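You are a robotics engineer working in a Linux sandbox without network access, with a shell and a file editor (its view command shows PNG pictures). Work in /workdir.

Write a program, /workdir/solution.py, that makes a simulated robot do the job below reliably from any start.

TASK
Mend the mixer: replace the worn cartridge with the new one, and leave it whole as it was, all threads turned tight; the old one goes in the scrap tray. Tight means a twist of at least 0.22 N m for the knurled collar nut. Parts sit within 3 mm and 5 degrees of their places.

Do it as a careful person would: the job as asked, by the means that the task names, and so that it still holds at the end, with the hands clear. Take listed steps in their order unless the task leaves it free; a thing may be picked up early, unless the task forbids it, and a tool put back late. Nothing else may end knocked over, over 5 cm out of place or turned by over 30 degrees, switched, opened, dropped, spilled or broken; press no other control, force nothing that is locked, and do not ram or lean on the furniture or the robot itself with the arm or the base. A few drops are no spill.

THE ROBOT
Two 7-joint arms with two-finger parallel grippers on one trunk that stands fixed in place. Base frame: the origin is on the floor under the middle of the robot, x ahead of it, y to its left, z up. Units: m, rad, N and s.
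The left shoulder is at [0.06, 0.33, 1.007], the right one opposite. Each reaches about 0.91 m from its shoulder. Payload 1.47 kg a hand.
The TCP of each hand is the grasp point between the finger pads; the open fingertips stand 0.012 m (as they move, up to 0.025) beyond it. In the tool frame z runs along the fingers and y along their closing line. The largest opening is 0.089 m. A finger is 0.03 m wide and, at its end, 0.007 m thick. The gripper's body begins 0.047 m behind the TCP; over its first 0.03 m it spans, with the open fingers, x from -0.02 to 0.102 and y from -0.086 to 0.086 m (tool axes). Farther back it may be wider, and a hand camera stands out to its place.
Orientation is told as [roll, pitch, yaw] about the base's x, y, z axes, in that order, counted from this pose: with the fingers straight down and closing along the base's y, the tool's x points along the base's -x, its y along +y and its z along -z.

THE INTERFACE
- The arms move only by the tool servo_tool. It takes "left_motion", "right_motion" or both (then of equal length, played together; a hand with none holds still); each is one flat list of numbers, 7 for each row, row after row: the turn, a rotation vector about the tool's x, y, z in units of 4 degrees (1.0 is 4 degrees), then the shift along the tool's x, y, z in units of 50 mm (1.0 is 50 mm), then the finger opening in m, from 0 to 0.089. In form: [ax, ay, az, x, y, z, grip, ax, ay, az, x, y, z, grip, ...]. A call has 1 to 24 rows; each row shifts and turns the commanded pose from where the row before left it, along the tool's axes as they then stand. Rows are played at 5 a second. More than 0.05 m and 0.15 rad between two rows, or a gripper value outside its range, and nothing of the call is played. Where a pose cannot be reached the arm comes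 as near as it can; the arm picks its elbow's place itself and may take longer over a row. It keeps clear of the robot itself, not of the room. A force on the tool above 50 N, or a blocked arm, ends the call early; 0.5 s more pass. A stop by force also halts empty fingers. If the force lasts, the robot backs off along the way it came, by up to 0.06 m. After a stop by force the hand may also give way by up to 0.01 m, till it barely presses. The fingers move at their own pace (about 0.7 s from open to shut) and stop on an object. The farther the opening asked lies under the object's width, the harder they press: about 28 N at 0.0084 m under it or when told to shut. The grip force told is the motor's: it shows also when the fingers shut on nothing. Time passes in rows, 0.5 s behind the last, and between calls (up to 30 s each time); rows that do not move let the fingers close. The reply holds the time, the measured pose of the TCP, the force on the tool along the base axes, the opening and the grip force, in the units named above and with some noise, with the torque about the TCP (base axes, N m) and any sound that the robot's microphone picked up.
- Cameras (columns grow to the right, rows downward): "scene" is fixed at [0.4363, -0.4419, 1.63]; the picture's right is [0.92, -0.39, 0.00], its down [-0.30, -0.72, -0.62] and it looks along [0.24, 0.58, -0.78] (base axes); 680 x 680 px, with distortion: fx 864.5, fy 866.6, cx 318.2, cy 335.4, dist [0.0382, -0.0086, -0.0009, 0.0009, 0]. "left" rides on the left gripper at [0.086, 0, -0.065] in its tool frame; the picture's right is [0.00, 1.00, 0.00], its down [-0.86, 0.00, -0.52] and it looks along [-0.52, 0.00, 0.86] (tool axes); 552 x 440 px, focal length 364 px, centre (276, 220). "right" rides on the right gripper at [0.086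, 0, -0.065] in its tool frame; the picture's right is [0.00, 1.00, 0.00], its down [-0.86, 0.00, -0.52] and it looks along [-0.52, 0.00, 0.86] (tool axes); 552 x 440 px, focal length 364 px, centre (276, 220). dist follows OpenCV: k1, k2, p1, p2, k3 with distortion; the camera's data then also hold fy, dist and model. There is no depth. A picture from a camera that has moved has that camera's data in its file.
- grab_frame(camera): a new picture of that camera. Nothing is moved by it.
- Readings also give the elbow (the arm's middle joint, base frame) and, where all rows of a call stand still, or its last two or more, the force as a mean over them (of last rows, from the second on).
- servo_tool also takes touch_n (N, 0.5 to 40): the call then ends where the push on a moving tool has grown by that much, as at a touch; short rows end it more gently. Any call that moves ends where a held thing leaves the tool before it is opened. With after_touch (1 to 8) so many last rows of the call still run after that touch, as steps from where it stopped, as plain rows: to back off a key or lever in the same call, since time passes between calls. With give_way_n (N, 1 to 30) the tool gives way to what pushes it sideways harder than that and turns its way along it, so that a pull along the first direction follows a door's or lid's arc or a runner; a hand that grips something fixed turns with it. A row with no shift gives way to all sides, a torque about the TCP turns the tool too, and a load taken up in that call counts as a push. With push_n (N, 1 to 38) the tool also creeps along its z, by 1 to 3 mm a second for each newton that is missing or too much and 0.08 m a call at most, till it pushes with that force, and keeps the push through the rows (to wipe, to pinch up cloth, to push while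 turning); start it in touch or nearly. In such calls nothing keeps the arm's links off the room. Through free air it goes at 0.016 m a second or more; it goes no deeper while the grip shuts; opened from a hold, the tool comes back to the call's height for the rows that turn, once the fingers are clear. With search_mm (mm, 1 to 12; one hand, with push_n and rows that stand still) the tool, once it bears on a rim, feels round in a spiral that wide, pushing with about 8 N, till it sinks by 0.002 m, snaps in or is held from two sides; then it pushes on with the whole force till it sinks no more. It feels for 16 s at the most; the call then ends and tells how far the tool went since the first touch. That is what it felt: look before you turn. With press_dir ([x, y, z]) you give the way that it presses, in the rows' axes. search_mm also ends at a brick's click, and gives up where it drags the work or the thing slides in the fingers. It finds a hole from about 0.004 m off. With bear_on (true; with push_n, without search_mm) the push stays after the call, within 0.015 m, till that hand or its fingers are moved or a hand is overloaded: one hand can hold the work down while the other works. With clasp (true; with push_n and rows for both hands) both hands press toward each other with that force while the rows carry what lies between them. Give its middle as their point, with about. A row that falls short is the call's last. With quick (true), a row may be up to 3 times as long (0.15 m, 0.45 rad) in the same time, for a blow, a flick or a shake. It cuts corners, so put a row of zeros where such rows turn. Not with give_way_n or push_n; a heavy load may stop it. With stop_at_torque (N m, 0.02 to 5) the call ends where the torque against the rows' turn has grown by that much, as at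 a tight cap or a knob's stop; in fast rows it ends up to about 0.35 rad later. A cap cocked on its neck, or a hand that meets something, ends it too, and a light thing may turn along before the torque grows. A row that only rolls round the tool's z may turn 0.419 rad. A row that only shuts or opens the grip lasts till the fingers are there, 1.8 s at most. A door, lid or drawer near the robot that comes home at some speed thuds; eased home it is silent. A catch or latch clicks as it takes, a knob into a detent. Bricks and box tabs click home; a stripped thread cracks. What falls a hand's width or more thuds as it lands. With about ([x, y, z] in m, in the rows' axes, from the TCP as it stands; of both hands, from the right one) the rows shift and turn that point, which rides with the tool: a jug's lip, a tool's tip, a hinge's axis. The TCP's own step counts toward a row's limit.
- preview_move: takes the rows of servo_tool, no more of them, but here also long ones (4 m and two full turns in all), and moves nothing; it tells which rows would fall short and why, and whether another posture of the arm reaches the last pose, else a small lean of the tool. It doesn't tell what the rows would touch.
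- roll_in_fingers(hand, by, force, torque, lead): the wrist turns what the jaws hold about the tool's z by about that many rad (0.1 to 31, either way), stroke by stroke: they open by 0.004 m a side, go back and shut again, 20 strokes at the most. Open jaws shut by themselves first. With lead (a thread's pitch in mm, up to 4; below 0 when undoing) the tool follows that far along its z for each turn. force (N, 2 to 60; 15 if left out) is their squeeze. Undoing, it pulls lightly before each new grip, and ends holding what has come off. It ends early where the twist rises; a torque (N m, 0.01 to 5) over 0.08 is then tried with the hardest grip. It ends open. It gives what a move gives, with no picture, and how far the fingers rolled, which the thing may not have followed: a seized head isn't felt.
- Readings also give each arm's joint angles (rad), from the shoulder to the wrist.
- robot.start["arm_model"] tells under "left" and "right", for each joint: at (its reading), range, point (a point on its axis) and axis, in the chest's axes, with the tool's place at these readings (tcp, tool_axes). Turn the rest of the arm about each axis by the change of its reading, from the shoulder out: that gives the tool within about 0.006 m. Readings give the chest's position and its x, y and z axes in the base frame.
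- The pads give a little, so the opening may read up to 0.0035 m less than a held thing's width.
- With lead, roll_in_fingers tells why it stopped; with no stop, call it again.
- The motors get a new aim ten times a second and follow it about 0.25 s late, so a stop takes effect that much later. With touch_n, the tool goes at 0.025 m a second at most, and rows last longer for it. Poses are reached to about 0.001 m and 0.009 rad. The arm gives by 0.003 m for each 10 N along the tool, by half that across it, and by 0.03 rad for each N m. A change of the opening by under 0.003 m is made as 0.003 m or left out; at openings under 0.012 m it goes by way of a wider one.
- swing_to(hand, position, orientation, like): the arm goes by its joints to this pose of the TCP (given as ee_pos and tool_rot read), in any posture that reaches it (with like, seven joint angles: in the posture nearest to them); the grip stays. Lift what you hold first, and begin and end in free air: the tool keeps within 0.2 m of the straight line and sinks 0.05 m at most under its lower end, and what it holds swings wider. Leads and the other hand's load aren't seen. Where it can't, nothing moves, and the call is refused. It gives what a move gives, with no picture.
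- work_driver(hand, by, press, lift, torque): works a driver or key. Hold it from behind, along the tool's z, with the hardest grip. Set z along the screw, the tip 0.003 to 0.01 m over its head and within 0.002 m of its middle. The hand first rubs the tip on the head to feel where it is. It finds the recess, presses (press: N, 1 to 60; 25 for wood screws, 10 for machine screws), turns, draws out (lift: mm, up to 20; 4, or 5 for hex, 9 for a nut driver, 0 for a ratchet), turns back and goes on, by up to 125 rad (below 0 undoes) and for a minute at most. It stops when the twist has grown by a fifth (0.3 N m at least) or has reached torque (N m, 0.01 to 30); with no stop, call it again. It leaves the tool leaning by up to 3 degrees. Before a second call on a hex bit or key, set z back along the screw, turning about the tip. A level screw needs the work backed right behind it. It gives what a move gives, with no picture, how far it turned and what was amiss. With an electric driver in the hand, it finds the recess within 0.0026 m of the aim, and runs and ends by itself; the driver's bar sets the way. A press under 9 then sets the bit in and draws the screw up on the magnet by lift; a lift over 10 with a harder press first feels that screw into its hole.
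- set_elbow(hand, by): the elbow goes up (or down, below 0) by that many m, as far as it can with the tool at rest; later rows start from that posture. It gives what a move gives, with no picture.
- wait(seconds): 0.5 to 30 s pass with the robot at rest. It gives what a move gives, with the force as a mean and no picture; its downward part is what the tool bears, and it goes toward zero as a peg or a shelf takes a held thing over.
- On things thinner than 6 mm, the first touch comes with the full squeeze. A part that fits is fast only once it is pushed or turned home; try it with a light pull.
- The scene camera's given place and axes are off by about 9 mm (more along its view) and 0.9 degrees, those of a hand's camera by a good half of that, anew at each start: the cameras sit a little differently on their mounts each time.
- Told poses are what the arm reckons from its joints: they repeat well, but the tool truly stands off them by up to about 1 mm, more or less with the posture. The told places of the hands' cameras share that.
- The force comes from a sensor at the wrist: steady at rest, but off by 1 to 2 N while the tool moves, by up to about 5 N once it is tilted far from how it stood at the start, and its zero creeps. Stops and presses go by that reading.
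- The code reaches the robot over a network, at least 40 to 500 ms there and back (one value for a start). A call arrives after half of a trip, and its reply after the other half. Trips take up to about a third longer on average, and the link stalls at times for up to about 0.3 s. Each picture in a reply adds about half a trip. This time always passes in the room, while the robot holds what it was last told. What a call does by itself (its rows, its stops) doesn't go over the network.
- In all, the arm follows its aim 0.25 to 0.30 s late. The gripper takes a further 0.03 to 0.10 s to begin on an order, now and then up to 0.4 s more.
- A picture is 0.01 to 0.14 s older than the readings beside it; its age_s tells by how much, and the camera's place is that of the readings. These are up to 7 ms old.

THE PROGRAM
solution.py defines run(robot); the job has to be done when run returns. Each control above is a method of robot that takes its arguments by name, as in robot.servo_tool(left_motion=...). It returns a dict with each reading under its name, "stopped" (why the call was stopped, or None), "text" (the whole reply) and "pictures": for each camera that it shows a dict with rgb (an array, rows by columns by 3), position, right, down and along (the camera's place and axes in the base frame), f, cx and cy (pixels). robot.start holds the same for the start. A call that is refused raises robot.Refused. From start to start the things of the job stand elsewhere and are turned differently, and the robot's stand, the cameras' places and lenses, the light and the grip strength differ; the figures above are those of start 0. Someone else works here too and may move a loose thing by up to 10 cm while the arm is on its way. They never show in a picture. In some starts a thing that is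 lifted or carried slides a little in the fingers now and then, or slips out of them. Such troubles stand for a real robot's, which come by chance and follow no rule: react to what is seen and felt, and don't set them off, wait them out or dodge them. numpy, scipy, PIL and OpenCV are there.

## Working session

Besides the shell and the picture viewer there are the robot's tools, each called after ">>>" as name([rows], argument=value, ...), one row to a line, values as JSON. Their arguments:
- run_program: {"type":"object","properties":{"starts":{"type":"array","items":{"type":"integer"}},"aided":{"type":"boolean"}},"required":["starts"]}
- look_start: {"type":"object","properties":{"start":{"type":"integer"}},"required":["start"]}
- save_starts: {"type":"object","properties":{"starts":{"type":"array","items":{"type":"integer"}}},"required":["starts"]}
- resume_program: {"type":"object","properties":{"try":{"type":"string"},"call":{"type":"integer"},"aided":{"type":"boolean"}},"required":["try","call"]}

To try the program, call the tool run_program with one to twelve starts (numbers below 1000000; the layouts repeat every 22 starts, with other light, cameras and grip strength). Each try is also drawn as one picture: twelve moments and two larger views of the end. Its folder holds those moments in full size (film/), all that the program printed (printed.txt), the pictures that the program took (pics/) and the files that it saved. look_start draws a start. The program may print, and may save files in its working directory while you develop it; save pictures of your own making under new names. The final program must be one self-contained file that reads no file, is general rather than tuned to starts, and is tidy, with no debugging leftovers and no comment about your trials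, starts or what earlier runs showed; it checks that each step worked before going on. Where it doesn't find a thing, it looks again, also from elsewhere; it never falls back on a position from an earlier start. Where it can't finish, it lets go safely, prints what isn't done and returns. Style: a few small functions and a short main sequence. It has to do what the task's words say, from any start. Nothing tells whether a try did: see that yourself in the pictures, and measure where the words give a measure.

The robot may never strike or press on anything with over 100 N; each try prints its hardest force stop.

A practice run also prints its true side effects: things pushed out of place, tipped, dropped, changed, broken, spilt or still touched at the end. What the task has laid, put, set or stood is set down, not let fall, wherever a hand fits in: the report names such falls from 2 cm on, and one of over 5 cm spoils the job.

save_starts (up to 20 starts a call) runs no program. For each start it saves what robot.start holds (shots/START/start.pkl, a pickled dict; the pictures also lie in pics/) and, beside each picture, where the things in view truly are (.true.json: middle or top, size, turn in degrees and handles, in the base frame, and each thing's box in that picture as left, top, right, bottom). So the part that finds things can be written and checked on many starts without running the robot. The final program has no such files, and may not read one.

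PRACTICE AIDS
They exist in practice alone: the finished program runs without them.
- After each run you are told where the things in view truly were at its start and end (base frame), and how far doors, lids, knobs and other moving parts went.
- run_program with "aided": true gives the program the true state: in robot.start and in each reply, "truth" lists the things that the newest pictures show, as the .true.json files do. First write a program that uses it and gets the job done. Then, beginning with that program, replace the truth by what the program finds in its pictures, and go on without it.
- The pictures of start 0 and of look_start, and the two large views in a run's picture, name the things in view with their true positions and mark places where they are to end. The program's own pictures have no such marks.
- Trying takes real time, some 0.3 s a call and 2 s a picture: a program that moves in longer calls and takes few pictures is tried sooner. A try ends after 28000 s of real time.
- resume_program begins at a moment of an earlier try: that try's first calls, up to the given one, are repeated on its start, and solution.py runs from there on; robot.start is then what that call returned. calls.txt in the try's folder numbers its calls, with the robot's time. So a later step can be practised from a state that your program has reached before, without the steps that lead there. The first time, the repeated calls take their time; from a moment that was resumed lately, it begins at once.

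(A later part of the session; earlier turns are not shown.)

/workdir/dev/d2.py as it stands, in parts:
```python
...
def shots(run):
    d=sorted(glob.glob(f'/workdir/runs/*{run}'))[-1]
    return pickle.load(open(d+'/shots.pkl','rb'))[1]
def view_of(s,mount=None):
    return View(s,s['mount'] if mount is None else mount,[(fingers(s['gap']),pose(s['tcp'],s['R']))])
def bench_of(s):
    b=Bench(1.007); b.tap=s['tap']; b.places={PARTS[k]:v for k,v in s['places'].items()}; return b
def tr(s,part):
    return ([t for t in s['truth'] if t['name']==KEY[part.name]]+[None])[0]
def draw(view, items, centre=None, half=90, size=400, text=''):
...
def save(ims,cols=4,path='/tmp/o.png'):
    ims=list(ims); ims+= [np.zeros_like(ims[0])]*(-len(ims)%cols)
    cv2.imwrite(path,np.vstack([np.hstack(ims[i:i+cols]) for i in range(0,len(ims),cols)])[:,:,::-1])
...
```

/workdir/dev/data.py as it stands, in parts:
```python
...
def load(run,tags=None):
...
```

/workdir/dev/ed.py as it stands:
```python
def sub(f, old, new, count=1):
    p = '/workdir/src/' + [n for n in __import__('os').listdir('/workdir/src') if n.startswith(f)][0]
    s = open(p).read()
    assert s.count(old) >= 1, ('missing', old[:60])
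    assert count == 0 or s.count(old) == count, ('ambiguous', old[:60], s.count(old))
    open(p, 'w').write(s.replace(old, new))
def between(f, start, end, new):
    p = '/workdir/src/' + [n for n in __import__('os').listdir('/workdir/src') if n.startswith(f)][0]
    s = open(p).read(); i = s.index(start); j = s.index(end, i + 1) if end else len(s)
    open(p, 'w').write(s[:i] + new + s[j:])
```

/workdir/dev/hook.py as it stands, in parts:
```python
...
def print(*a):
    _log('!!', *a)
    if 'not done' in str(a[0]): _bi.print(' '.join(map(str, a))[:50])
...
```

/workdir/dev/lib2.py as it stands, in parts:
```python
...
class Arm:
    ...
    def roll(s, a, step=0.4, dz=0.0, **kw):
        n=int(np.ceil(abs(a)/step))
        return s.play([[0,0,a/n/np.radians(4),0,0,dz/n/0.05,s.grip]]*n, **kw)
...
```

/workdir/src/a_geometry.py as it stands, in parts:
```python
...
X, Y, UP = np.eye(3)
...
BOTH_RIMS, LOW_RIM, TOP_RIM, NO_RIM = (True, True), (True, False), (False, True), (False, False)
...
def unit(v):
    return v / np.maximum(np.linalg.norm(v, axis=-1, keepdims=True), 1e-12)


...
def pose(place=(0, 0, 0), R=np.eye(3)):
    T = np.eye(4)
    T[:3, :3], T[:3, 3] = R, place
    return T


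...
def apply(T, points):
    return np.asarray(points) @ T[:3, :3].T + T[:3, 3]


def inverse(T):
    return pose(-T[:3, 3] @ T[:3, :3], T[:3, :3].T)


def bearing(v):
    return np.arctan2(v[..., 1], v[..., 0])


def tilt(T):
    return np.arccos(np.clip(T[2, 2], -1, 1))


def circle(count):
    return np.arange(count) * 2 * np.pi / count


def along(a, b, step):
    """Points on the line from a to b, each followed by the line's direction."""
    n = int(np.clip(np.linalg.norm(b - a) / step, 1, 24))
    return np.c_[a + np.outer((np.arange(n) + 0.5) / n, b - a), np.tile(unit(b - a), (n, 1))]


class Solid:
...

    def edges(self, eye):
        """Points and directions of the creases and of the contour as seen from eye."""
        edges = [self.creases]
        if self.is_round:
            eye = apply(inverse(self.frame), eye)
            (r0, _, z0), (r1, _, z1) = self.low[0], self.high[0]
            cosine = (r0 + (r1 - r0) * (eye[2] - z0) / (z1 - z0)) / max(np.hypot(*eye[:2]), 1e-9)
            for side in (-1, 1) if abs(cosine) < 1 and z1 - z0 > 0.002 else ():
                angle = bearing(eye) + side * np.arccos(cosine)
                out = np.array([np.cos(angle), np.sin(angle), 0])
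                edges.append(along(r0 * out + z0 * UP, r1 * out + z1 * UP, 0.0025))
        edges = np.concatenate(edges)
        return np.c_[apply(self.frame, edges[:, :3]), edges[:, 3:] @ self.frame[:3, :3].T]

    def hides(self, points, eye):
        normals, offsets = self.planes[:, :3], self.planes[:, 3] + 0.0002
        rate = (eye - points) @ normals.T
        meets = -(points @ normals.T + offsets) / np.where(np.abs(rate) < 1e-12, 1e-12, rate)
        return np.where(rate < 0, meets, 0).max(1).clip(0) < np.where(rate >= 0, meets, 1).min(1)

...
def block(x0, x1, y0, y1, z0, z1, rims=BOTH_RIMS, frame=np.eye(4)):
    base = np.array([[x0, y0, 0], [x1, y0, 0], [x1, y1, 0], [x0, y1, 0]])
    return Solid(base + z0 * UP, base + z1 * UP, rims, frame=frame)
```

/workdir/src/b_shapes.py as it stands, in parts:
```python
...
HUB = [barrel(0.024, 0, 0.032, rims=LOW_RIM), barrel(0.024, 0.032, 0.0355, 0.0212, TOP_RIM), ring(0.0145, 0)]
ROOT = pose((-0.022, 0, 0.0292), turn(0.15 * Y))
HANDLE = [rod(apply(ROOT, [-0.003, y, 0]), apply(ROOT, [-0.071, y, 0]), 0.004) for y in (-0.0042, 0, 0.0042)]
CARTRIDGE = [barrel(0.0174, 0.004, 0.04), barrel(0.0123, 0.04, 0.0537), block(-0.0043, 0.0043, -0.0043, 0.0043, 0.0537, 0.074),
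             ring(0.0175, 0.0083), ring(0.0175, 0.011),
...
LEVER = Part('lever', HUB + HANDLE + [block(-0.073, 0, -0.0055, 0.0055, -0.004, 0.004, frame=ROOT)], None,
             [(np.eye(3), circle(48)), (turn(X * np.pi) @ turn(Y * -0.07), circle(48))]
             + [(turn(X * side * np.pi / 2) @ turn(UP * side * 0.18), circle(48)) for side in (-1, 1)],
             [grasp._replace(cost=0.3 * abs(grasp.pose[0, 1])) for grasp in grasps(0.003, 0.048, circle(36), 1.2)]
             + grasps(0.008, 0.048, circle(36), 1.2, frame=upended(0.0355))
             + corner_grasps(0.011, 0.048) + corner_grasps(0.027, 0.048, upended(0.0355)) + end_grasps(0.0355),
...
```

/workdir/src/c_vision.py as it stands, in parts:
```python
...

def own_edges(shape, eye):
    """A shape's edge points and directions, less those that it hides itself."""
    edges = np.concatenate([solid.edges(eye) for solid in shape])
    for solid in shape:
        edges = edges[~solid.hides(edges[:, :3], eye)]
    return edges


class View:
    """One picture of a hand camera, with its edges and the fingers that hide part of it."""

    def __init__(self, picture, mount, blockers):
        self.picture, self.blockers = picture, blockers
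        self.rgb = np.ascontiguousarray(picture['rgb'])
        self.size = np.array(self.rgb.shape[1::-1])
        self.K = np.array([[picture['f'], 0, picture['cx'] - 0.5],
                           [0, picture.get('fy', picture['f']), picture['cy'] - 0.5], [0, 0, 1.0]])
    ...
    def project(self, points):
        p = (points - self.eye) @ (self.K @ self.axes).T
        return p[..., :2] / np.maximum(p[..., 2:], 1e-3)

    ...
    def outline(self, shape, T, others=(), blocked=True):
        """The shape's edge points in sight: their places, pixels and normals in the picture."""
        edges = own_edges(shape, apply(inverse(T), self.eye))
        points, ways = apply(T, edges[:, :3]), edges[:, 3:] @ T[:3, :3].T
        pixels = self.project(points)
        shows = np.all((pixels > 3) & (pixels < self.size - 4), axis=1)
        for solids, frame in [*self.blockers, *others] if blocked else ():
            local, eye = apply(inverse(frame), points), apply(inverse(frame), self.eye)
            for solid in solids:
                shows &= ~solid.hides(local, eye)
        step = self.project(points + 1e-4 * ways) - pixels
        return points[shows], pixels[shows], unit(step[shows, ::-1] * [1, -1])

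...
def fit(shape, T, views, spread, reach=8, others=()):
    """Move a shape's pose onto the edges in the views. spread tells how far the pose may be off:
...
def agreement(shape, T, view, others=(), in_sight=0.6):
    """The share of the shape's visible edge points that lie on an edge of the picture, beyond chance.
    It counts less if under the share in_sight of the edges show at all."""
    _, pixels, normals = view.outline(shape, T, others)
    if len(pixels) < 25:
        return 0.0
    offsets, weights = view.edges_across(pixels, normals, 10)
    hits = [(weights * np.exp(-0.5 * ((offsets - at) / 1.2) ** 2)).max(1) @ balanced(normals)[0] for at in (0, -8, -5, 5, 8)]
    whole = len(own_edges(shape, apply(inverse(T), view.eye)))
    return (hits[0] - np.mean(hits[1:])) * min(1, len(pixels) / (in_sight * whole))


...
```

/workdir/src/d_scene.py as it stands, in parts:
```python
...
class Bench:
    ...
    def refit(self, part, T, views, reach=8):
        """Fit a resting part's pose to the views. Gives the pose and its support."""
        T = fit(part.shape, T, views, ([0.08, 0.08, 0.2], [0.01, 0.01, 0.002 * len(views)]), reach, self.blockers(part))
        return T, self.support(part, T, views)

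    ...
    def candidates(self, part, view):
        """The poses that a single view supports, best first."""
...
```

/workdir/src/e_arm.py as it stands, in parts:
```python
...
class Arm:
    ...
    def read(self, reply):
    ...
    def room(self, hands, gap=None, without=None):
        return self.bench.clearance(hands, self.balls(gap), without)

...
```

```bash
cd /workdir; cat dev/d2.py dev/mkset.py dev/ev.py dev/ed.py; ls dev; ls runs | sed 's/_start.*//' | uniq -c | tail -18 | tr '\n' ' '
```

```text
import sys,os,pickle,time,glob
for f in sorted(glob.glob('/workdir/src/[a-g]_*.py')): exec(compile(open(f).read(),os.path.basename(f),'exec'))
np.set_printoptions(precision=4, suppress=True, linewidth=200)
PARTS={p.name:p for p in (LEVER,NUT,NEW,WORN,TRAY)}
KEY={'lever': 'tap lever', 'collar nut': 'knurled collar nut', 'new cartridge': 'new cartridge', 'worn cartridge': 'worn cartridge', 'scrap tray': 'scrap tray'}
def shots(run):
    d=sorted(glob.glob(f'/workdir/runs/*{run}'))[-1]
    return pickle.load(open(d+'/shots.pkl','rb'))[1]
def view_of(s,mount=None):
    return View(s,s['mount'] if mount is None else mount,[(fingers(s['gap']),pose(s['tcp'],s['R']))])
def bench_of(s):
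    b=Bench(1.007); b.tap=s['tap']; b.places={PARTS[k]:v for k,v in s['places'].items()}; return b
def tr(s,part):
    return ([t for t in s['truth'] if t['name']==KEY[part.name]]+[None])[0]
def draw(view, items, centre=None, half=90, size=400, text=''):
    if centre is None: c=view.size/2; half=view.size[0]/2
    else: c = view.project(np.asarray(centre)) if len(centre)==3 else centre
    zoom=size/2/half
    A = np.array([[zoom, 0, zoom * (half - c[0])], [0, zoom, zoom * (half - c[1])]])
    im = cv2.warpAffine(view.rgb, A, (size,) * 2, flags=cv2.INTER_CUBIC if zoom>1 else cv2.INTER_AREA)
    for model, T in items:
        _, px, n = view.outline(model, T)
        for p in px @ A[:, :2].T + A[:, 2]:
            x,y=int(round(p[0])), int(round(p[1]))
            if 0<=x<size and 0<=y<size: im[y,x]=(0,255,0)
            if zoom>1.5: cv2.circle(im, (x,y), 1, (0, 255, 0), -1)
    cv2.putText(im,text,(3,14),0,0.45,(255,255,0),1)
    return im
def save(ims,cols=4,path='/tmp/o.png'):
    ims=list(ims); ims+= [np.zeros_like(ims[0])]*(-len(ims)%cols)
    cv2.imwrite(path,np.vstack([np.hstack(ims[i:i+cols]) for i in range(0,len(ims),cols)])[:,:,::-1])
class FakeRobot:
    def __init__(s):
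        s.start=pickle.load(open(sorted(glob.glob('/workdir/shots/*/start.pkl'))[0],'rb'))
def arm_of(s,bench=None):
    a=Arm(FakeRobot(),s['side'],bench or bench_of(s)); a.T=pose(s['tcp'],s['R']); a.gap=s['gap']; a.mount=s['mount']; a.roll=float(posture(a.shoulder,a.T)[1])
    if s['hold']: a.hold=Hold(PARTS[s['hold'][0]],*s['hold'][1:])
    return a
def fk(q,side='left',_st=[]):
    if not _st: _st.append(FakeRobot().start)
    st=_st[0]; m=st['arm_model'][side]; T=np.eye(4)
    for a,p,ax,at in zip(q,m['point'],m['axis'],m['at']):
        T=T@pose(p,turn(np.array(ax)*(a-at)))@pose(-np.array(p))
    return pose(st['chest position'])@T@pose(m['tcp'],np.array(m['tool_axes']).T)
exec(open('/workdir/dev/d2.py').read())
D=[]
for d in sorted(glob.glob('/workdir/runs/02[5-9]_*'))+sorted(glob.glob('/workdir/runs/0[3-9]*')):
    try: S=pickle.load(open(d+'/shots.pkl','rb'))[1]
    except Exception: continue
    seen={}
    for i,s in enumerate(S):
        if not s['tag'].startswith('look_at') or s['tap'] is None or s['hold'] or 'survey' in s['tag']: continue
        v=None
        for part in (LEVER,NUT,NEW,WORN):
            t=tr(s,part)
            if not t or t['centre'][2]>0.86 or t['centre'][2]<0.7: continue
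            v=v or view_of(s); c=np.array(t['centre']); px=v.project(c)
            key=(part.name,tuple(np.round(c,2)))
            if np.all((px>[110,90])&(px<v.size-[110,110])) and np.linalg.norm(v.eye-c)<0.36 and seen.get(key,0)<3:
                seen[key]=seen.get(key,0)+1; D.append((d[-11:],i,part.name,s))
pickle.dump(D,open('/tmp/set.pkl','wb'))
from collections import Counter
print(Counter((n,round(tr(s,PARTS[n])['tilt']/45)) for _,_,n,s in D))
exec(open('/workdir/dev/d2.py').read())
from multiprocessing import Pool
D=[e for e in pickle.load(open('/tmp/set.pkl','rb')) if e[2] in sys.argv[1]]
def one(e):
    run,i,name,s=e; part=PARTS[name]; b=bench_of(s); b.places.pop(part,None); v=view_of(s); t=tr(s,part); t0=time.time()
    C=b.candidates(part,v); out=[]
    for T in C:
        err=np.linalg.norm((apply(T,part.middle)-t['centre'])[:2]); dt=abs(np.degrees(tilt(T))-t['tilt'])
        out.append((err<0.009 and dt<12,b.refit(part,T,[v],3)[1]))
    return run,i,t['tilt'],out,time.time()-t0
R=Pool(2).map(one,D)
for k in (0,2,4):
    r=[x for x in R if round(x[2]/90)*2==k]
    if not r: continue
    good=[max([s for ok,s in x[3] if ok],default=0) for x in r]; bad=[max([s for ok,s in x[3] if not ok],default=0) for x in r]
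    print(k*45,len(r),'top1',sum(bool(x[3]) and x[3][0][0] for x in r),'any',sum(g>0 for g in good),'good',np.percentile(good,[10,25,50]).round(2),'bad',np.percentile(bad,[50,90,100]).round(2),'t',round(np.mean([x[4] for x in r]),1),[(x[0][-2:],x[1],x[2]) for x in r if not(x[3] and x[3][0][0])][:8])
def sub(f, old, new, count=1):
    p = '/workdir/src/' + [n for n in __import__('os').listdir('/workdir/src') if n.startswith(f)][0]
    s = open(p).read()
    assert s.count(old) >= 1, ('missing', old[:60])
    assert count == 0 or s.count(old) == count, ('ambiguous', old[:60], s.count(old))
    open(p, 'w').write(s.replace(old, new))
def between(f, start, end, new):
    p = '/workdir/src/' + [n for n in __import__('os').listdir('/workdir/src') if n.startswith(f)][0]
    s = open(p).read(); i = s.index(start); j = s.index(end, i + 1) if end else len(s)
    open(p, 'w').write(s[:i] + new + s[j:])
build
d2.py
data.py
drop.py
drops
e1.py
e10.py
e11.py
e12.py
e13.py
e14.py
e2.py
e3.py
e4.py
e5.py
e6.py
e7.py
e8.py
e9.py
ed.py
ev.py
hook.py
i1.py
i2.py
i3.py
i4.py
i5.py
i6.py
lg
lib.py
lib2.py
log.py
mkset.py
mont.py
nut.py
nuts
p1.py
p2.py
v1.py
v2.py
v3.py
v4.py
v5.py
v6.py
v7.py
v8.py
v9.py
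vis.py
window.py
x1.py
x2.py
x3.py
      1 024       4 025       4 026       6 027       6 028       8 029       6 030      10 031       1 032       1 033       1 034       1 035       1 036       4 037       1 038       6 039       1 040       4 041 
```

```bash
cd /workdir; export OMP_NUM_THREADS=1 OPENBLAS_NUM_THREADS=1; python3 dev/mkset.py; cat > /tmp/a.py <<'E'
exec(open('/workdir/dev/d2.py').read())
D=[e for e in pickle.load(open('/tmp/set.pkl','rb')) if e[2]=='lever' and 45<tr(e[3],LEVER)['tilt']<135]
print([(e[0],e[1]) for e in D])
ims=[]
for run,i,n,s in D[:16]:
    v=view_of(s); t=tr(s,LEVER)
    ims.append(draw(v,[],t['centre'],half=110,size=300,text=f"{run[-2:]} {i} t{t['tilt']}"))
save(ims)
E
python3 /tmp/a.py
```

```text
Counter({('collar nut', 0): 139, ('lever', 0): 138, ('worn cartridge', 0): 107, ('new cartridge', 0): 97, ('new cartridge', 2): 43, ('lever', 2): 34, ('lever', 4): 33, ('worn cartridge', 2): 25, ('collar nut', 4): 21, ('collar nut', 2): 13, ('lever', 1): 5, ('worn cartridge', 1): 3, ('collar nut', 3): 3})
[('028_start63', 11), ('028_start63', 13), ('028_start63', 15), ('029_start66', 10), ('029_start66', 12), ('029_start66', 13), ('029_start70', 63), ('029_start70', 64), ('029_start70', 65), ('030_start77', 51), ('030_start77', 52), ('030_start77', 56), ('030_start77', 57), ('030_start77', 59), ('030_start77', 110), ('030_start77', 111), ('030_start77', 112), ('030_start77', 122), ('030_start77', 123), ('030_start77', 124), ('030_start77', 135), ('030_start78', 57), ('039_start93', 9), ('039_start93', 11), ('039_start93', 14), ('039_start93', 151), ('039_start93', 152), ('039_start93', 153), ('039_start93', 170), ('039_start93', 171), ('039_start93', 173), ('039_start93', 175), ('039_start93', 176), ('039_start93', 186)]
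```

View /tmp/o.png

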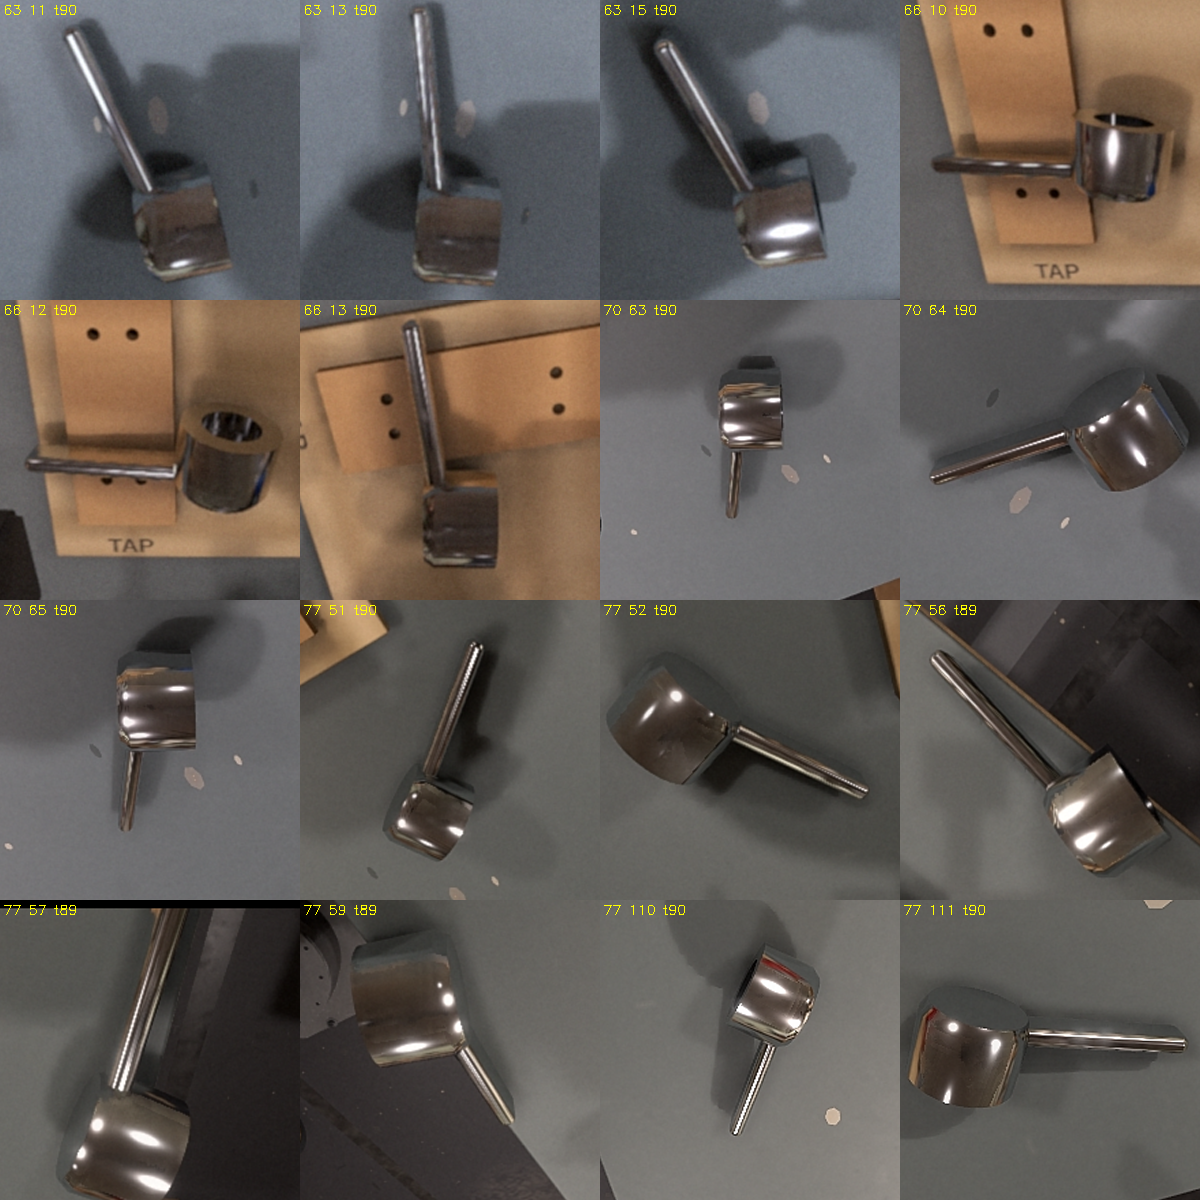

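```bash
cd /workdir; export OMP_NUM_THREADS=1 OPENBLAS_NUM_THREADS=1; rm -rf src_v2; cp -r src src_v2; time python3 dev/ev.py lever
```

```text
0 143 top1 124 any 128 good [0.04 0.4  0.47] bad [0.2  0.3  0.37] t 3.0 [('50', 31, 0), ('51', 29, 0), ('57', 30, 0), ('60', 38, 16), ('70', 10, 18), ('70', 11, 18), ('70', 13, 18), ('71', 51, 24)]
90 34 top1 11 any 17 good [0.   0.   0.01] bad [0.22 0.27 0.34] t 9.1 [('63', 15, 90), ('66', 10, 90), ('66', 12, 90), ('66', 13, 90), ('70', 63, 90), ('70', 64, 90), ('70', 65, 90), ('77', 52, 90)]
180 33 top1 28 any 28 good [0.   0.42 0.5 ] bad [0.24 0.29 0.36] t 3.7 [('54', 39, 175), ('72', 14, 176), ('73', 10, 175), ('78', 23, 177), ('93', 164, 169)]
real	7m16.999s
user	14m16.057s
sys	0m0.724s
```

```bash
cd /workdir; export OMP_NUM_THREADS=1 OPENBLAS_NUM_THREADS=1; cat > /tmp/e.py <<'E'
exec(open('/workdir/dev/ed.py').read())
between('a','    def edges(self, eye):','    def hides(', '''    def edges(self, eye, on_its_side=None):
        """Points and directions of the creases and of the contour as seen from eye."""
        creases, angles = self.creases, []
        eye = apply(inverse(self.frame), eye)
        (r0, _, z0), (r1, _, z1) = self.low[0], self.high[0]
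        if self.is_round and z1 - z0 > 0.002:
            cosine = (r0 + (r1 - r0) * (eye[2] - z0) / (z1 - z0)) / max(np.hypot(*eye[:2]), 1e-9)
            angles = bearing(eye) + np.array([-1, 1]) * np.arccos(cosine) if abs(cosine) < 1 else []
            if on_its_side is not None and r0 > MIRROR_R:
                gleams = self.gleams(eye, on_its_side @ self.frame[:3, :3])
                creases = creases[gleams[np.round(np.degrees(bearing(creases))).astype(int)]]
                angles = np.radians(np.flatnonzero(gleams != np.roll(gleams, 1)))
        outs = [np.array([np.cos(angle), np.sin(angle), 0]) for angle in angles]
        edges = np.concatenate([creases] + [along(r0 * out + z0 * UP, r1 * out + z1 * UP, 0.0025) for out in outs])
        return np.c_[apply(self.frame, edges[:, :3]), edges[:, 3:] @ self.frame[:3, :3].T]

    def gleams(self, eye, up):
        """For each degree round a chrome barrel, whether it mirrors the room. The rest mirrors the table and blends in."""
        (r0, _, z0), (r1, _, z1) = self.low[0], self.high[0]
        normals, rays = unit(DEGREES * (z1 - z0) + UP * (r0 - r1)), unit(DEGREES * r0 + UP * (z0 + z1) / 2 - eye)
        facing = (rays * normals).sum(1, keepdims=True)
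        return (facing[:, 0] < 0) & ((rays - 2 * facing * normals) @ up > HORIZON)

''')
sub('a','def along(a, b, step):','''DEGREES = np.c_[np.cos(circle(360)), np.sin(circle(360)), np.zeros(360)]
HORIZON, MIRROR_R = -0.06, 0.001


def along(a, b, step):''')
between('c','def own_edges','class View','''def own_edges(shape, T, eye):
    """The edge points and directions of a shape at T, in its own frame, less those that it hides itself."""
    eye = apply(inverse(T), eye)
    up = T[2, :3] if shape[0] in LEVER.shape and abs(T[2, 2]) < 0.6 else None
    edges = np.concatenate([solid.edges(eye, up) for solid in shape])
    for solid in shape:
        edges = edges[~solid.hides(edges[:, :3], eye)]
    return edges


''')
sub('c','own_edges(shape, apply(inverse(T), self.eye))','own_edges(shape, T, self.eye)')
sub('c','own_edges(shape, apply(inverse(T), view.eye))','own_edges(shape, T, view.eye)')
E
python3 /tmp/e.py; cat > /tmp/a.py <<'E'
exec(open('/workdir/dev/d2.py').read())
S=shots('039_start93'); T=np.load('/tmp/T93b.npy')
ims=[]
for i in (9,11,15,55,57,88,89,94):
    s=S[i]; v=view_of(s); b=bench_of(s); b.places.pop(LEVER,None)
    T2,sup=b.refit(LEVER,T,[v],4)
    ims.append(draw(v,[(LEVER.shape,T)],apply(T,LEVER.middle),half=90,size=360,text=f"{i} {agreement(HUB,T,v):.2f} {agreement(HANDLE,T,v,[(HUB,T)]):.2f} {sup:.2f}"))
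save(ims)
E
python3 /tmp/a.py
```

```text
(no output)
```

View /tmp/o.png

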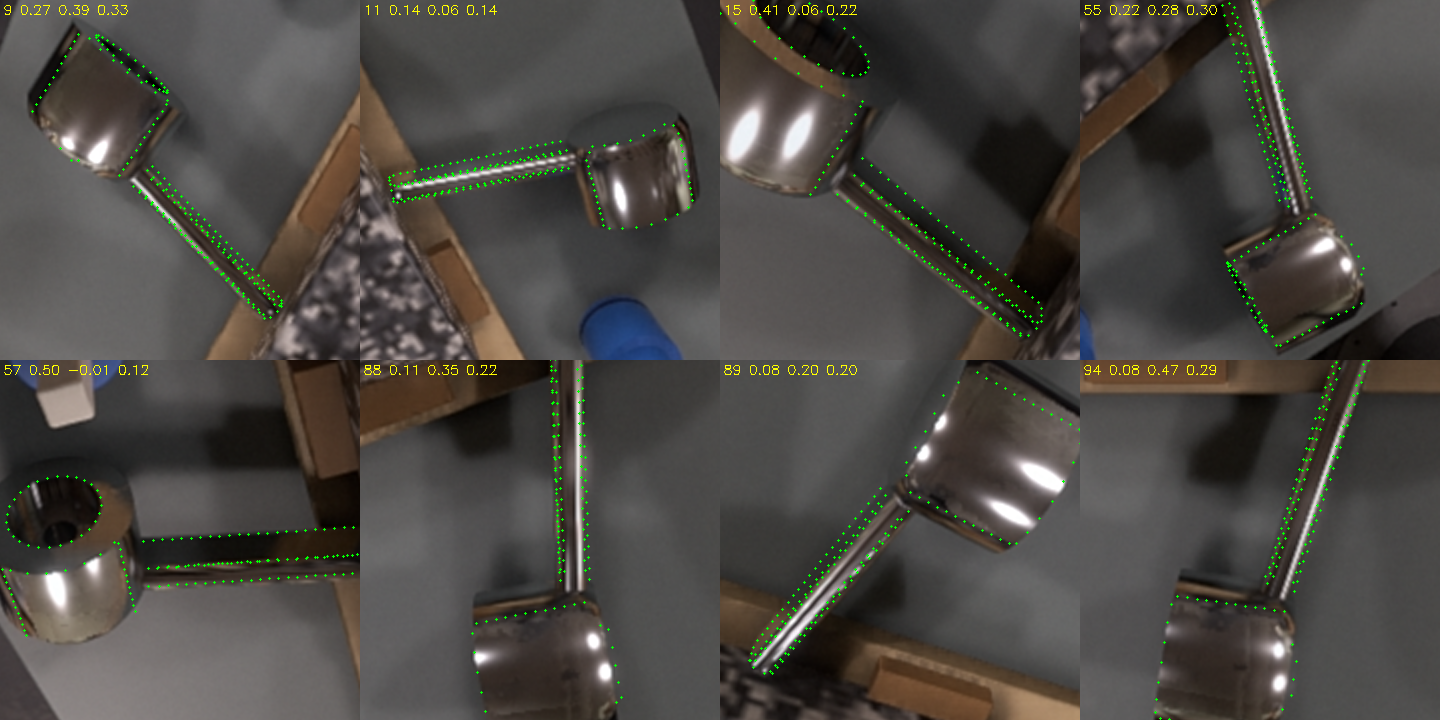

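```bash
cd /workdir; export OMP_NUM_THREADS=1 OPENBLAS_NUM_THREADS=1; cat > /tmp/e.py <<'E'
exec(open('/workdir/dev/ed.py').read())
between('a','    def edges(self, eye, on_its_side=None):','    def hides(', '''    def edges(self, eye, chrome_at=None):
        """Points and directions of the creases and of the contour as seen from eye.
        If the body is of chrome and lies turned by chrome_at, only those of the patch that gleams."""
        creases, angles = self.creases[:len(self.creases) * (self.is_round or chrome_at is None)], []
        eye = apply(inverse(self.frame), eye)
        (r0, _, z0), (r1, _, z1) = self.low[0], self.high[0]
        if self.is_round and z1 - z0 > 0.002:
            cosine = (r0 + (r1 - r0) * (eye[2] - z0) / (z1 - z0)) / max(np.hypot(*eye[:2]), 1e-9)
            angles = bearing(eye) + np.array([-1, 1]) * np.arccos(cosine) if abs(cosine) < 1 else []
            if chrome_at is not None and r0 > MIRROR_R:
                gleams = self.gleams(eye, chrome_at @ self.frame[:3, :3])
                creases = creases[gleams[np.round(np.degrees(bearing(creases))).astype(int)]]
                angles = np.radians(np.flatnonzero(gleams != np.roll(gleams, 1)))
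        outs = [np.array([np.cos(angle), np.sin(angle), 0]) for angle in angles]
        edges = np.concatenate([creases] + [along(r0 * out + z0 * UP, r1 * out + z1 * UP, 0.0025) for out in outs])
        return np.c_[apply(self.frame, edges[:, :3]), edges[:, 3:] @ self.frame[:3, :3].T]

    def gleams(self, eye, R):
        """For each degree round a chrome barrel, whether it mirrors the room. The rest mirrors the table and blends in."""
        (r0, _, z0), (r1, _, z1) = self.low[0], self.high[0]
        normals, rays = unit(DEGREES * (z1 - z0) + UP * (r0 - r1)), unit(DEGREES * r0 + UP * (z0 + z1) / 2 - eye)
        facing = (rays * normals).sum(1, keepdims=True)
        ahead, _, up = R @ (rays - 2 * facing * normals).T
        return (facing[:, 0] < 0) & (up > HORIZON + FRONT * ahead.clip(None, 0))

''')
sub('a','HORIZON, MIRROR_R = -0.06, 0.001','HORIZON, MIRROR_R, FRONT = -0.06, 0.001, 0.2')
sub('c','up = T[2, :3] if','up = T[:3, :3] if')
sub('b',"for y in (-0.0042, 0, 0.0042)]","for y in (-0.0042, 0, 0.0042)]\nHANDLE += [block(-0.071, 0, -0.0042, 0.0042, -0.004, 0.004, NO_RIM, ROOT)]")
E
python3 /tmp/e.py; cat > /tmp/a.py <<'E'
exec(open('/workdir/dev/d2.py').read())
from collections import defaultdict
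G=defaultdict(list)
for d in sorted(glob.glob('/workdir/runs/02[5-9]_*'))+sorted(glob.glob('/workdir/runs/0[3-9]*')):
    try: S=pickle.load(open(d+'/shots.pkl','rb'))[1]
    except Exception: continue
    for i,s in enumerate(S):
        t=tr(s,LEVER)
        if not t or s['tap'] is None or s['hold'] or not 60<t['tilt']<120 or not 0.7<t['centre'][2]<0.86: continue
        v=view_of(s); c=np.array(t['centre']); px=v.project(c)
        if np.all((px>[70,60])&(px<v.size-[70,90])) and np.linalg.norm(v.eye-c)<0.4:
            G[(d[-11:],tuple(np.round(c,2)),t['yaw'])].append((i,s))
for k,g in G.items(): print(k,len(g),tr(g[0][1],LEVER)['size'] if 'size' in tr(g[0][1],LEVER) else tr(g[0][1],LEVER).keys())
pickle.dump(dict(G),open('/tmp/side.pkl','wb'))
T=np.load('/tmp/T93b.npy'); print(T, apply(T,LEVER.middle), np.degrees(bearing(T[:3,0])), np.degrees(bearing(T[:3,2])))
E
python3 /tmp/a.py | cut -c1-160
```

```text
('028_start63', (np.float64(0.67), np.float64(0.53), np.float64(0.76)), -85.0) 31 [0.048, 0.12, 0.044]
('029_start66', (np.float64(0.7), np.float64(0.35), np.float64(0.77)), -99.0) 26 [0.048, 0.12, 0.044]
('029_start70', (np.float64(0.68), np.float64(0.54), np.float64(0.76)), 63.0) 14 [0.048, 0.12, 0.044]
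('030_start77', (np.float64(0.62), np.float64(0.43), np.float64(0.76)), 30.0) 3 [0.048, 0.12, 0.044]
('030_start77', (np.float64(0.5), np.float64(0.16), np.float64(0.76)), 69.0) 19 [0.048, 0.12, 0.044]
('030_start77', (np.float64(0.61), np.float64(-0.34), np.float64(0.76)), 53.0) 8 [0.048, 0.12, 0.044]
('030_start77', (np.float64(0.56), np.float64(0.0), np.float64(0.76)), 90.0) 9 [0.048, 0.12, 0.044]
('030_start77', (np.float64(0.62), np.float64(0.43), np.float64(0.76)), 120.0) 12 [0.048, 0.12, 0.044]
('030_start77', (np.float64(0.62), np.float64(0.43), np.float64(0.76)), 121.0) 5 [0.048, 0.12, 0.044]
('030_start78', (np.float64(0.62), np.float64(0.43), np.float64(0.76)), 30.0) 3 [0.048, 0.12, 0.044]
('039_start93', (np.float64(0.57), np.float64(0.11), np.float64(0.76)), -10.0) 23 [0.048, 0.12, 0.044]
('039_start93', (np.float64(0.58), np.float64(-0.01), np.float64(0.76)), -61.0) 4 [0.048, 0.12, 0.044]
('039_start93', (np.float64(0.62), np.float64(0.43), np.float64(0.76)), 30.0) 3 [0.048, 0.12, 0.044]
('039_start93', (np.float64(0.62), np.float64(0.44), np.float64(0.76)), 31.0) 4 [0.048, 0.12, 0.044]
('039_start93', (np.float64(0.62), np.float64(0.43), np.float64(0.76)), 0.0) 5 [0.048, 0.12, 0.044]
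[[-0.9889 -0.0361 -0.1441  0.5411]
 [ 0.1438  0.0086 -0.9896  0.1376]
 [ 0.037  -0.9993 -0.0033  0.7648]
 [ 0.      0.      0.      1.    ]] [0.5729 0.1108 0.7634] 171.72449438509128 -98.28260836666081
```

```bash
cd /workdir; export OMP_NUM_THREADS=1 OPENBLAS_NUM_THREADS=1; cat > /tmp/a.py <<'E'
exec(open('/workdir/dev/d2.py').read())
from multiprocessing import Pool
G=pickle.load(open('/tmp/side.pkl','rb'))
def one(k):
    g=G[k]; g=g[::max(1,len(g)//6)][:7]; V=[view_of(s) for _,s in g]; c=np.array(tr(g[0][1],LEVER)['centre'])
    C=[]
    for rest in LEVER.rests[2]+LEVER.rests[3]:
        T=pose(c-apply(rest,LEVER.middle))@rest
        T=fit(LEVER.shape,T,V[:3],([0.1,0.1,0.1],0.003),8)
        C.append((sum(agreement(HUB,T,v)+agreement(HANDLE,T,v,[(HUB,T)]) for v in V[:3]),T))
    C.sort(key=lambda e:-e[0]); D=[]
    for _,T in C[:6]:
        T=fit(LEVER.shape,T,V,([0.1,0.1,0.1],0.003),6)
        D.append((np.mean([agreement(HUB,T,v)+agreement(HANDLE,T,v,[(HUB,T)]) for v in V])/2,T))
    return max(D,key=lambda e:e[0])
K=list(G); R=Pool(2).map(one,K); ims=[]
for k,(sc,T) in zip(K,R):
    s=G[k][0][1]; ims.append(draw(view_of(s),[(LEVER.shape,T)],apply(T,LEVER.middle),half=105,size=300,text=f"{k[0][-2:]} {sc:.2f} {np.linalg.norm(apply(T,LEVER.middle)-tr(s,LEVER)['centre'])*1000:.0f}mm"))
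pickle.dump([(k,T,G[k]) for k,(sc,T) in zip(K,R)],open('/tmp/side2.pkl','wb'))
save(ims,5)
E
time python3 /tmp/a.py
```

```text
real	0m29.341s
user	0m51.402s
sys	0m0.408s
```

View /tmp/o.png

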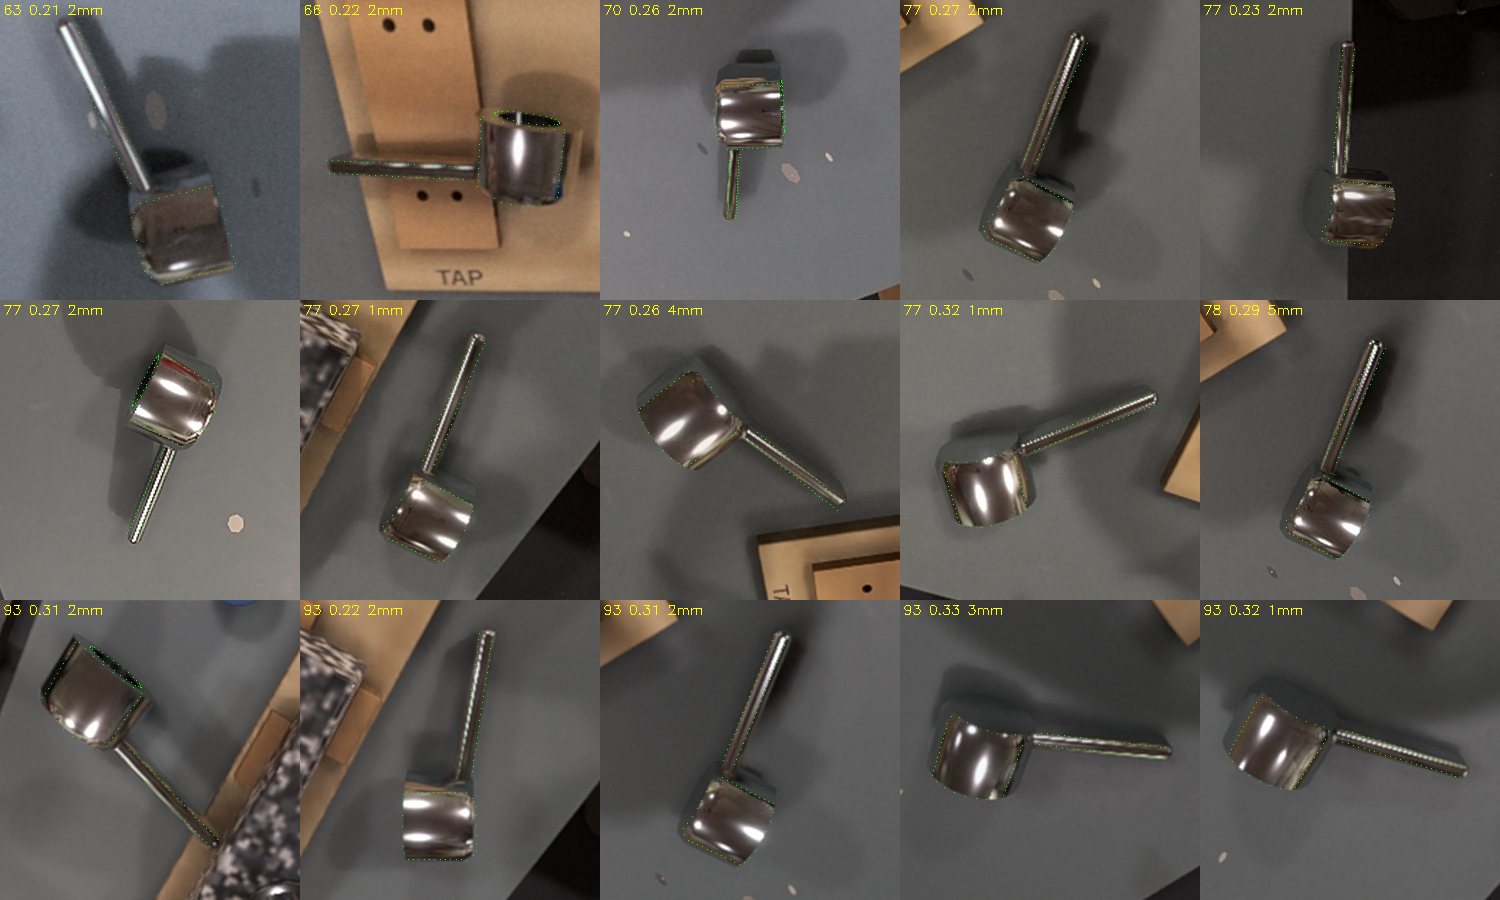

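```bash
cd /workdir; export OMP_NUM_THREADS=1 OPENBLAS_NUM_THREADS=1; cat > dev/s1.py <<'E'
exec(open('/workdir/dev/d2.py').read())
from multiprocessing import Pool
G=pickle.load(open('/tmp/side2.pkl','rb'))
E=[(k,T,i,s) for k,T,g in G for i,s in g[::max(1,len(g)//5)][:6]]
def good(T,T0): return np.linalg.norm(T[:3,3]-T0[:3,3])<0.012 and T[:3,2]@T0[:3,2]>0.95 and T[:3,0]@T0[:3,0]>0.95
def one(e):
    k,T0,i,s=e; b=bench_of(s); b.places.pop(LEVER,None); v=view_of(s); t0=time.time()
    C=b.candidates(LEVER,v); t=time.time()-t0
    return [(good(T,T0),b.refit(LEVER,T,[v],3)[1],T) for T in C], b.refit(LEVER,T0,[v],3)[1], t
if __name__=='__main__':
    R=Pool(2).map(one,E); pickle.dump(R,open('/tmp/s1.pkl','wb'))
    bad=[max([s for ok,s,_ in c if not ok],default=0) for c,_,_ in R]
    print(len(R),'top1',sum(bool(c) and c[0][0] for c,_,_ in R),'any',sum(any(ok for ok,_,_ in c) for c,_,_ in R),'true',np.percentile([t for _,t,_ in R],[10,25,50,75]).round(2),'bad',np.percentile(bad,[50,90,100]).round(2),'true>bad',sum(t>b for (_,t,_),b in zip(R,bad)),'t',np.mean([t for *_,t in R]).round(1))
E
time python3 dev/s1.py
```

```text
75 top1 51 any 61 true [0.17 0.22 0.3  0.35] bad [0.24 0.32 0.41] true>bad 51 t 7.6
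real	5m8.521s
user	9m42.363s
sys	0m0.863s
```

```bash
cd /workdir; export OMP_NUM_THREADS=1 OPENBLAS_NUM_THREADS=1; cat > /tmp/a.py <<'E'
exec(open('/workdir/dev/s1.py').read().split("if __name__")[0])
R=pickle.load(open('/tmp/s1.pkl','rb')); ims=[]
for (k,T0,i,s),(c,t,_) in zip(E,R):
    if not c or not c[0][0]:
        v=view_of(s)
        ims.append(draw(v,[(LEVER.shape,c[0][2])] if c else [],apply(c[0][2] if c else T0,LEVER.middle),half=125,size=260,text=f"{k[0][-2:]} true {t:.2f} {'in' if any(x[0] for x in c) else 'no'} bad {c[0][1] if c else 0:.2f} t{np.degrees(tilt(c[0][2])) if c else 0:.0f}"))
save(ims[:24],6)
E
python3 /tmp/a.py
```

```text
(no output)
```

View /tmp/o.png

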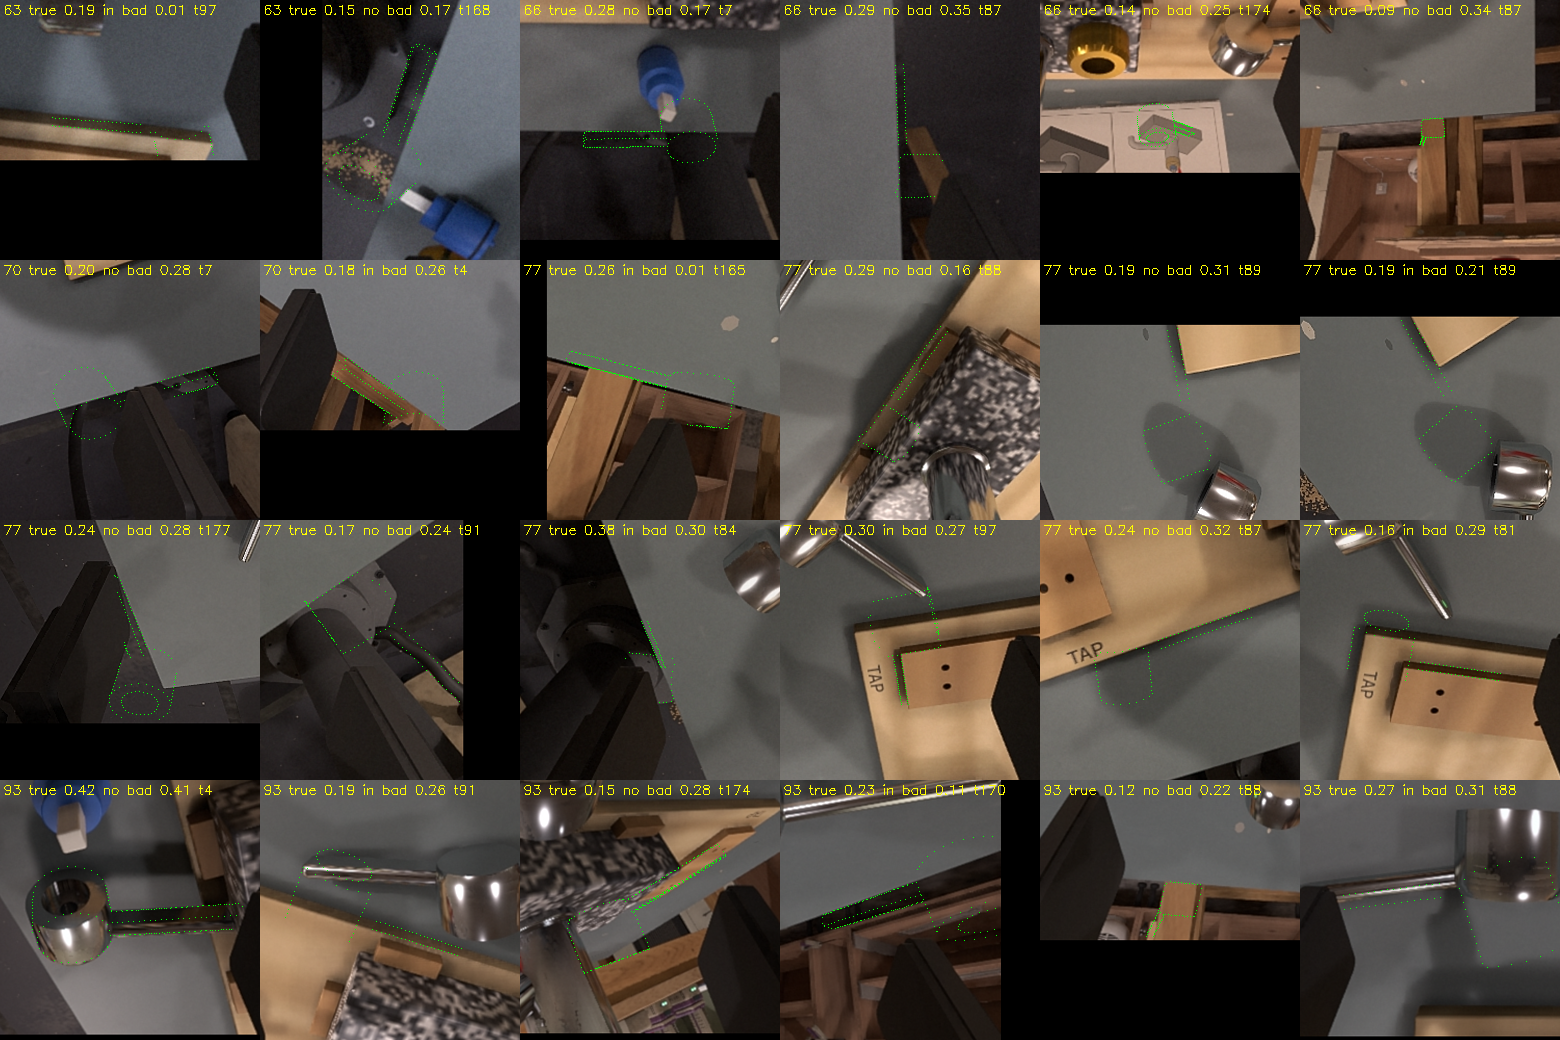

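```bash
cd /workdir; export OMP_NUM_THREADS=1 OPENBLAS_NUM_THREADS=1; cat > dev/s2.py <<'E'
exec(open('/workdir/dev/d2.py').read())
from multiprocessing import Pool
D=[e for e in pickle.load(open('/tmp/set.pkl','rb')) if e[2]=='lever' and not 45<tr(e[3],LEVER)['tilt']<135]
def one(e):
    run,i,name,s=e; part=LEVER; b=bench_of(s); b.places.pop(part,None); v=view_of(s); t=tr(s,part); t0=time.time()
    C=b.candidates(part,v); out=[]
    for T in C:
        err=np.linalg.norm((apply(T,part.middle)-t['centre'])[:2]); dt=abs(np.degrees(tilt(T))-t['tilt'])
        out.append((err<0.009 and dt<12,b.refit(part,T,[v],3)[1],T))
    return out
if __name__=='__main__':
    R=Pool(2).map(one,D); pickle.dump(R,open('/tmp/s2.pkl','wb'))
    for k in (0,180):
        r=[c for c,e in zip(R,D) if abs(tr(e[3],LEVER)['tilt']-k)<45]
        print(k,len(r),'top1',sum(bool(c) and c[0][0] for c in r),'any',sum(any(x[0] for x in c) for c in r))
E
time python3 dev/s2.py
cat > /tmp/a.py <<'E'
exec(open('/workdir/dev/s1.py').read().split("if __name__")[0]); R1=pickle.load(open('/tmp/s1.pkl','rb'))
exec(open('/workdir/dev/s2.py').read().split("if __name__")[0]); R2=pickle.load(open('/tmp/s2.pkl','rb'))
rows=[]
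def feats(v,T):
    L=v.smooth.min(2); top=cv2.morphologyEx(L,cv2.MORPH_TOPHAT,np.ones((15,15))); out=[]
    for piece in (HUB,HANDLE):
        px=v.project(apply(T,np.concatenate([s.corners for s in piece]))).clip(-2000,2000)
        m=cv2.fillConvexPoly(np.zeros(L.shape,np.uint8),cv2.convexHull(px.astype(np.int32)),1)>0
        out+=[np.percentile(top[m],99),np.percentile(L[m],99)] if m.any() else [0,0]
    return out
for (k,T0,i,s),(c,t,_) in zip(E,R1):
    v=view_of(s); rows.append((1,90,t,*feats(v,T0)))
    for ok,sup,T in c:
        if np.linalg.norm(apply(T,LEVER.middle)-apply(T0,LEVER.middle))>0.06 and sup>0.15: rows.append((0,np.degrees(tilt(T)),sup,*feats(v,T)))
for e,c in zip(D,R2):
    s=e[3]; v=view_of(s)
    for ok,sup,T in c:
        if ok: rows.append((1,np.degrees(tilt(T)),sup,*feats(v,T)))
        elif np.linalg.norm(apply(T,LEVER.middle)-tr(s,LEVER)['centre'])>0.06 and sup>0.15: rows.append((0,np.degrees(tilt(T)),sup,*feats(v,T)))
A=np.array(rows); A=np.c_[A,np.maximum(A[:,3],A[:,5])]
for k in (0,90,180):
    for ok in (1,0):
        a=A[(A[:,0]==ok)&(abs(A[:,1]-k)<45)]
        print(k,ok,len(a),*[np.percentile(a[:,j],[3,10,50] if ok else [50,75,90]).round(2) for j in (3,5,7)])
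E
python3 /tmp/a.py
```

```text
0 143 top1 123 any 128
180 33 top1 28 any 28
0 1 169 [0.07 0.08 0.15] [0.11 0.21 0.41] [0.12 0.21 0.42]
0 0 101 [0.09 0.2  0.26] [0.09 0.13 0.19] [0.13 0.21 0.28]
90 1 75 [0.18 0.36 0.64] [0.14 0.21 0.45] [0.37 0.47 0.64]
90 0 92 [0.14 0.22 0.3 ] [0.09 0.16 0.23] [0.16 0.22 0.31]
180 1 37 [0.07 0.07 0.14] [0.12 0.22 0.43] [0.13 0.24 0.43]
180 0 40 [0.13 0.19 0.24] [0.07 0.15 0.26] [0.14 0.22 0.27]
real	5m5.704s
user	9m8.242s
sys	0m1.255s
```

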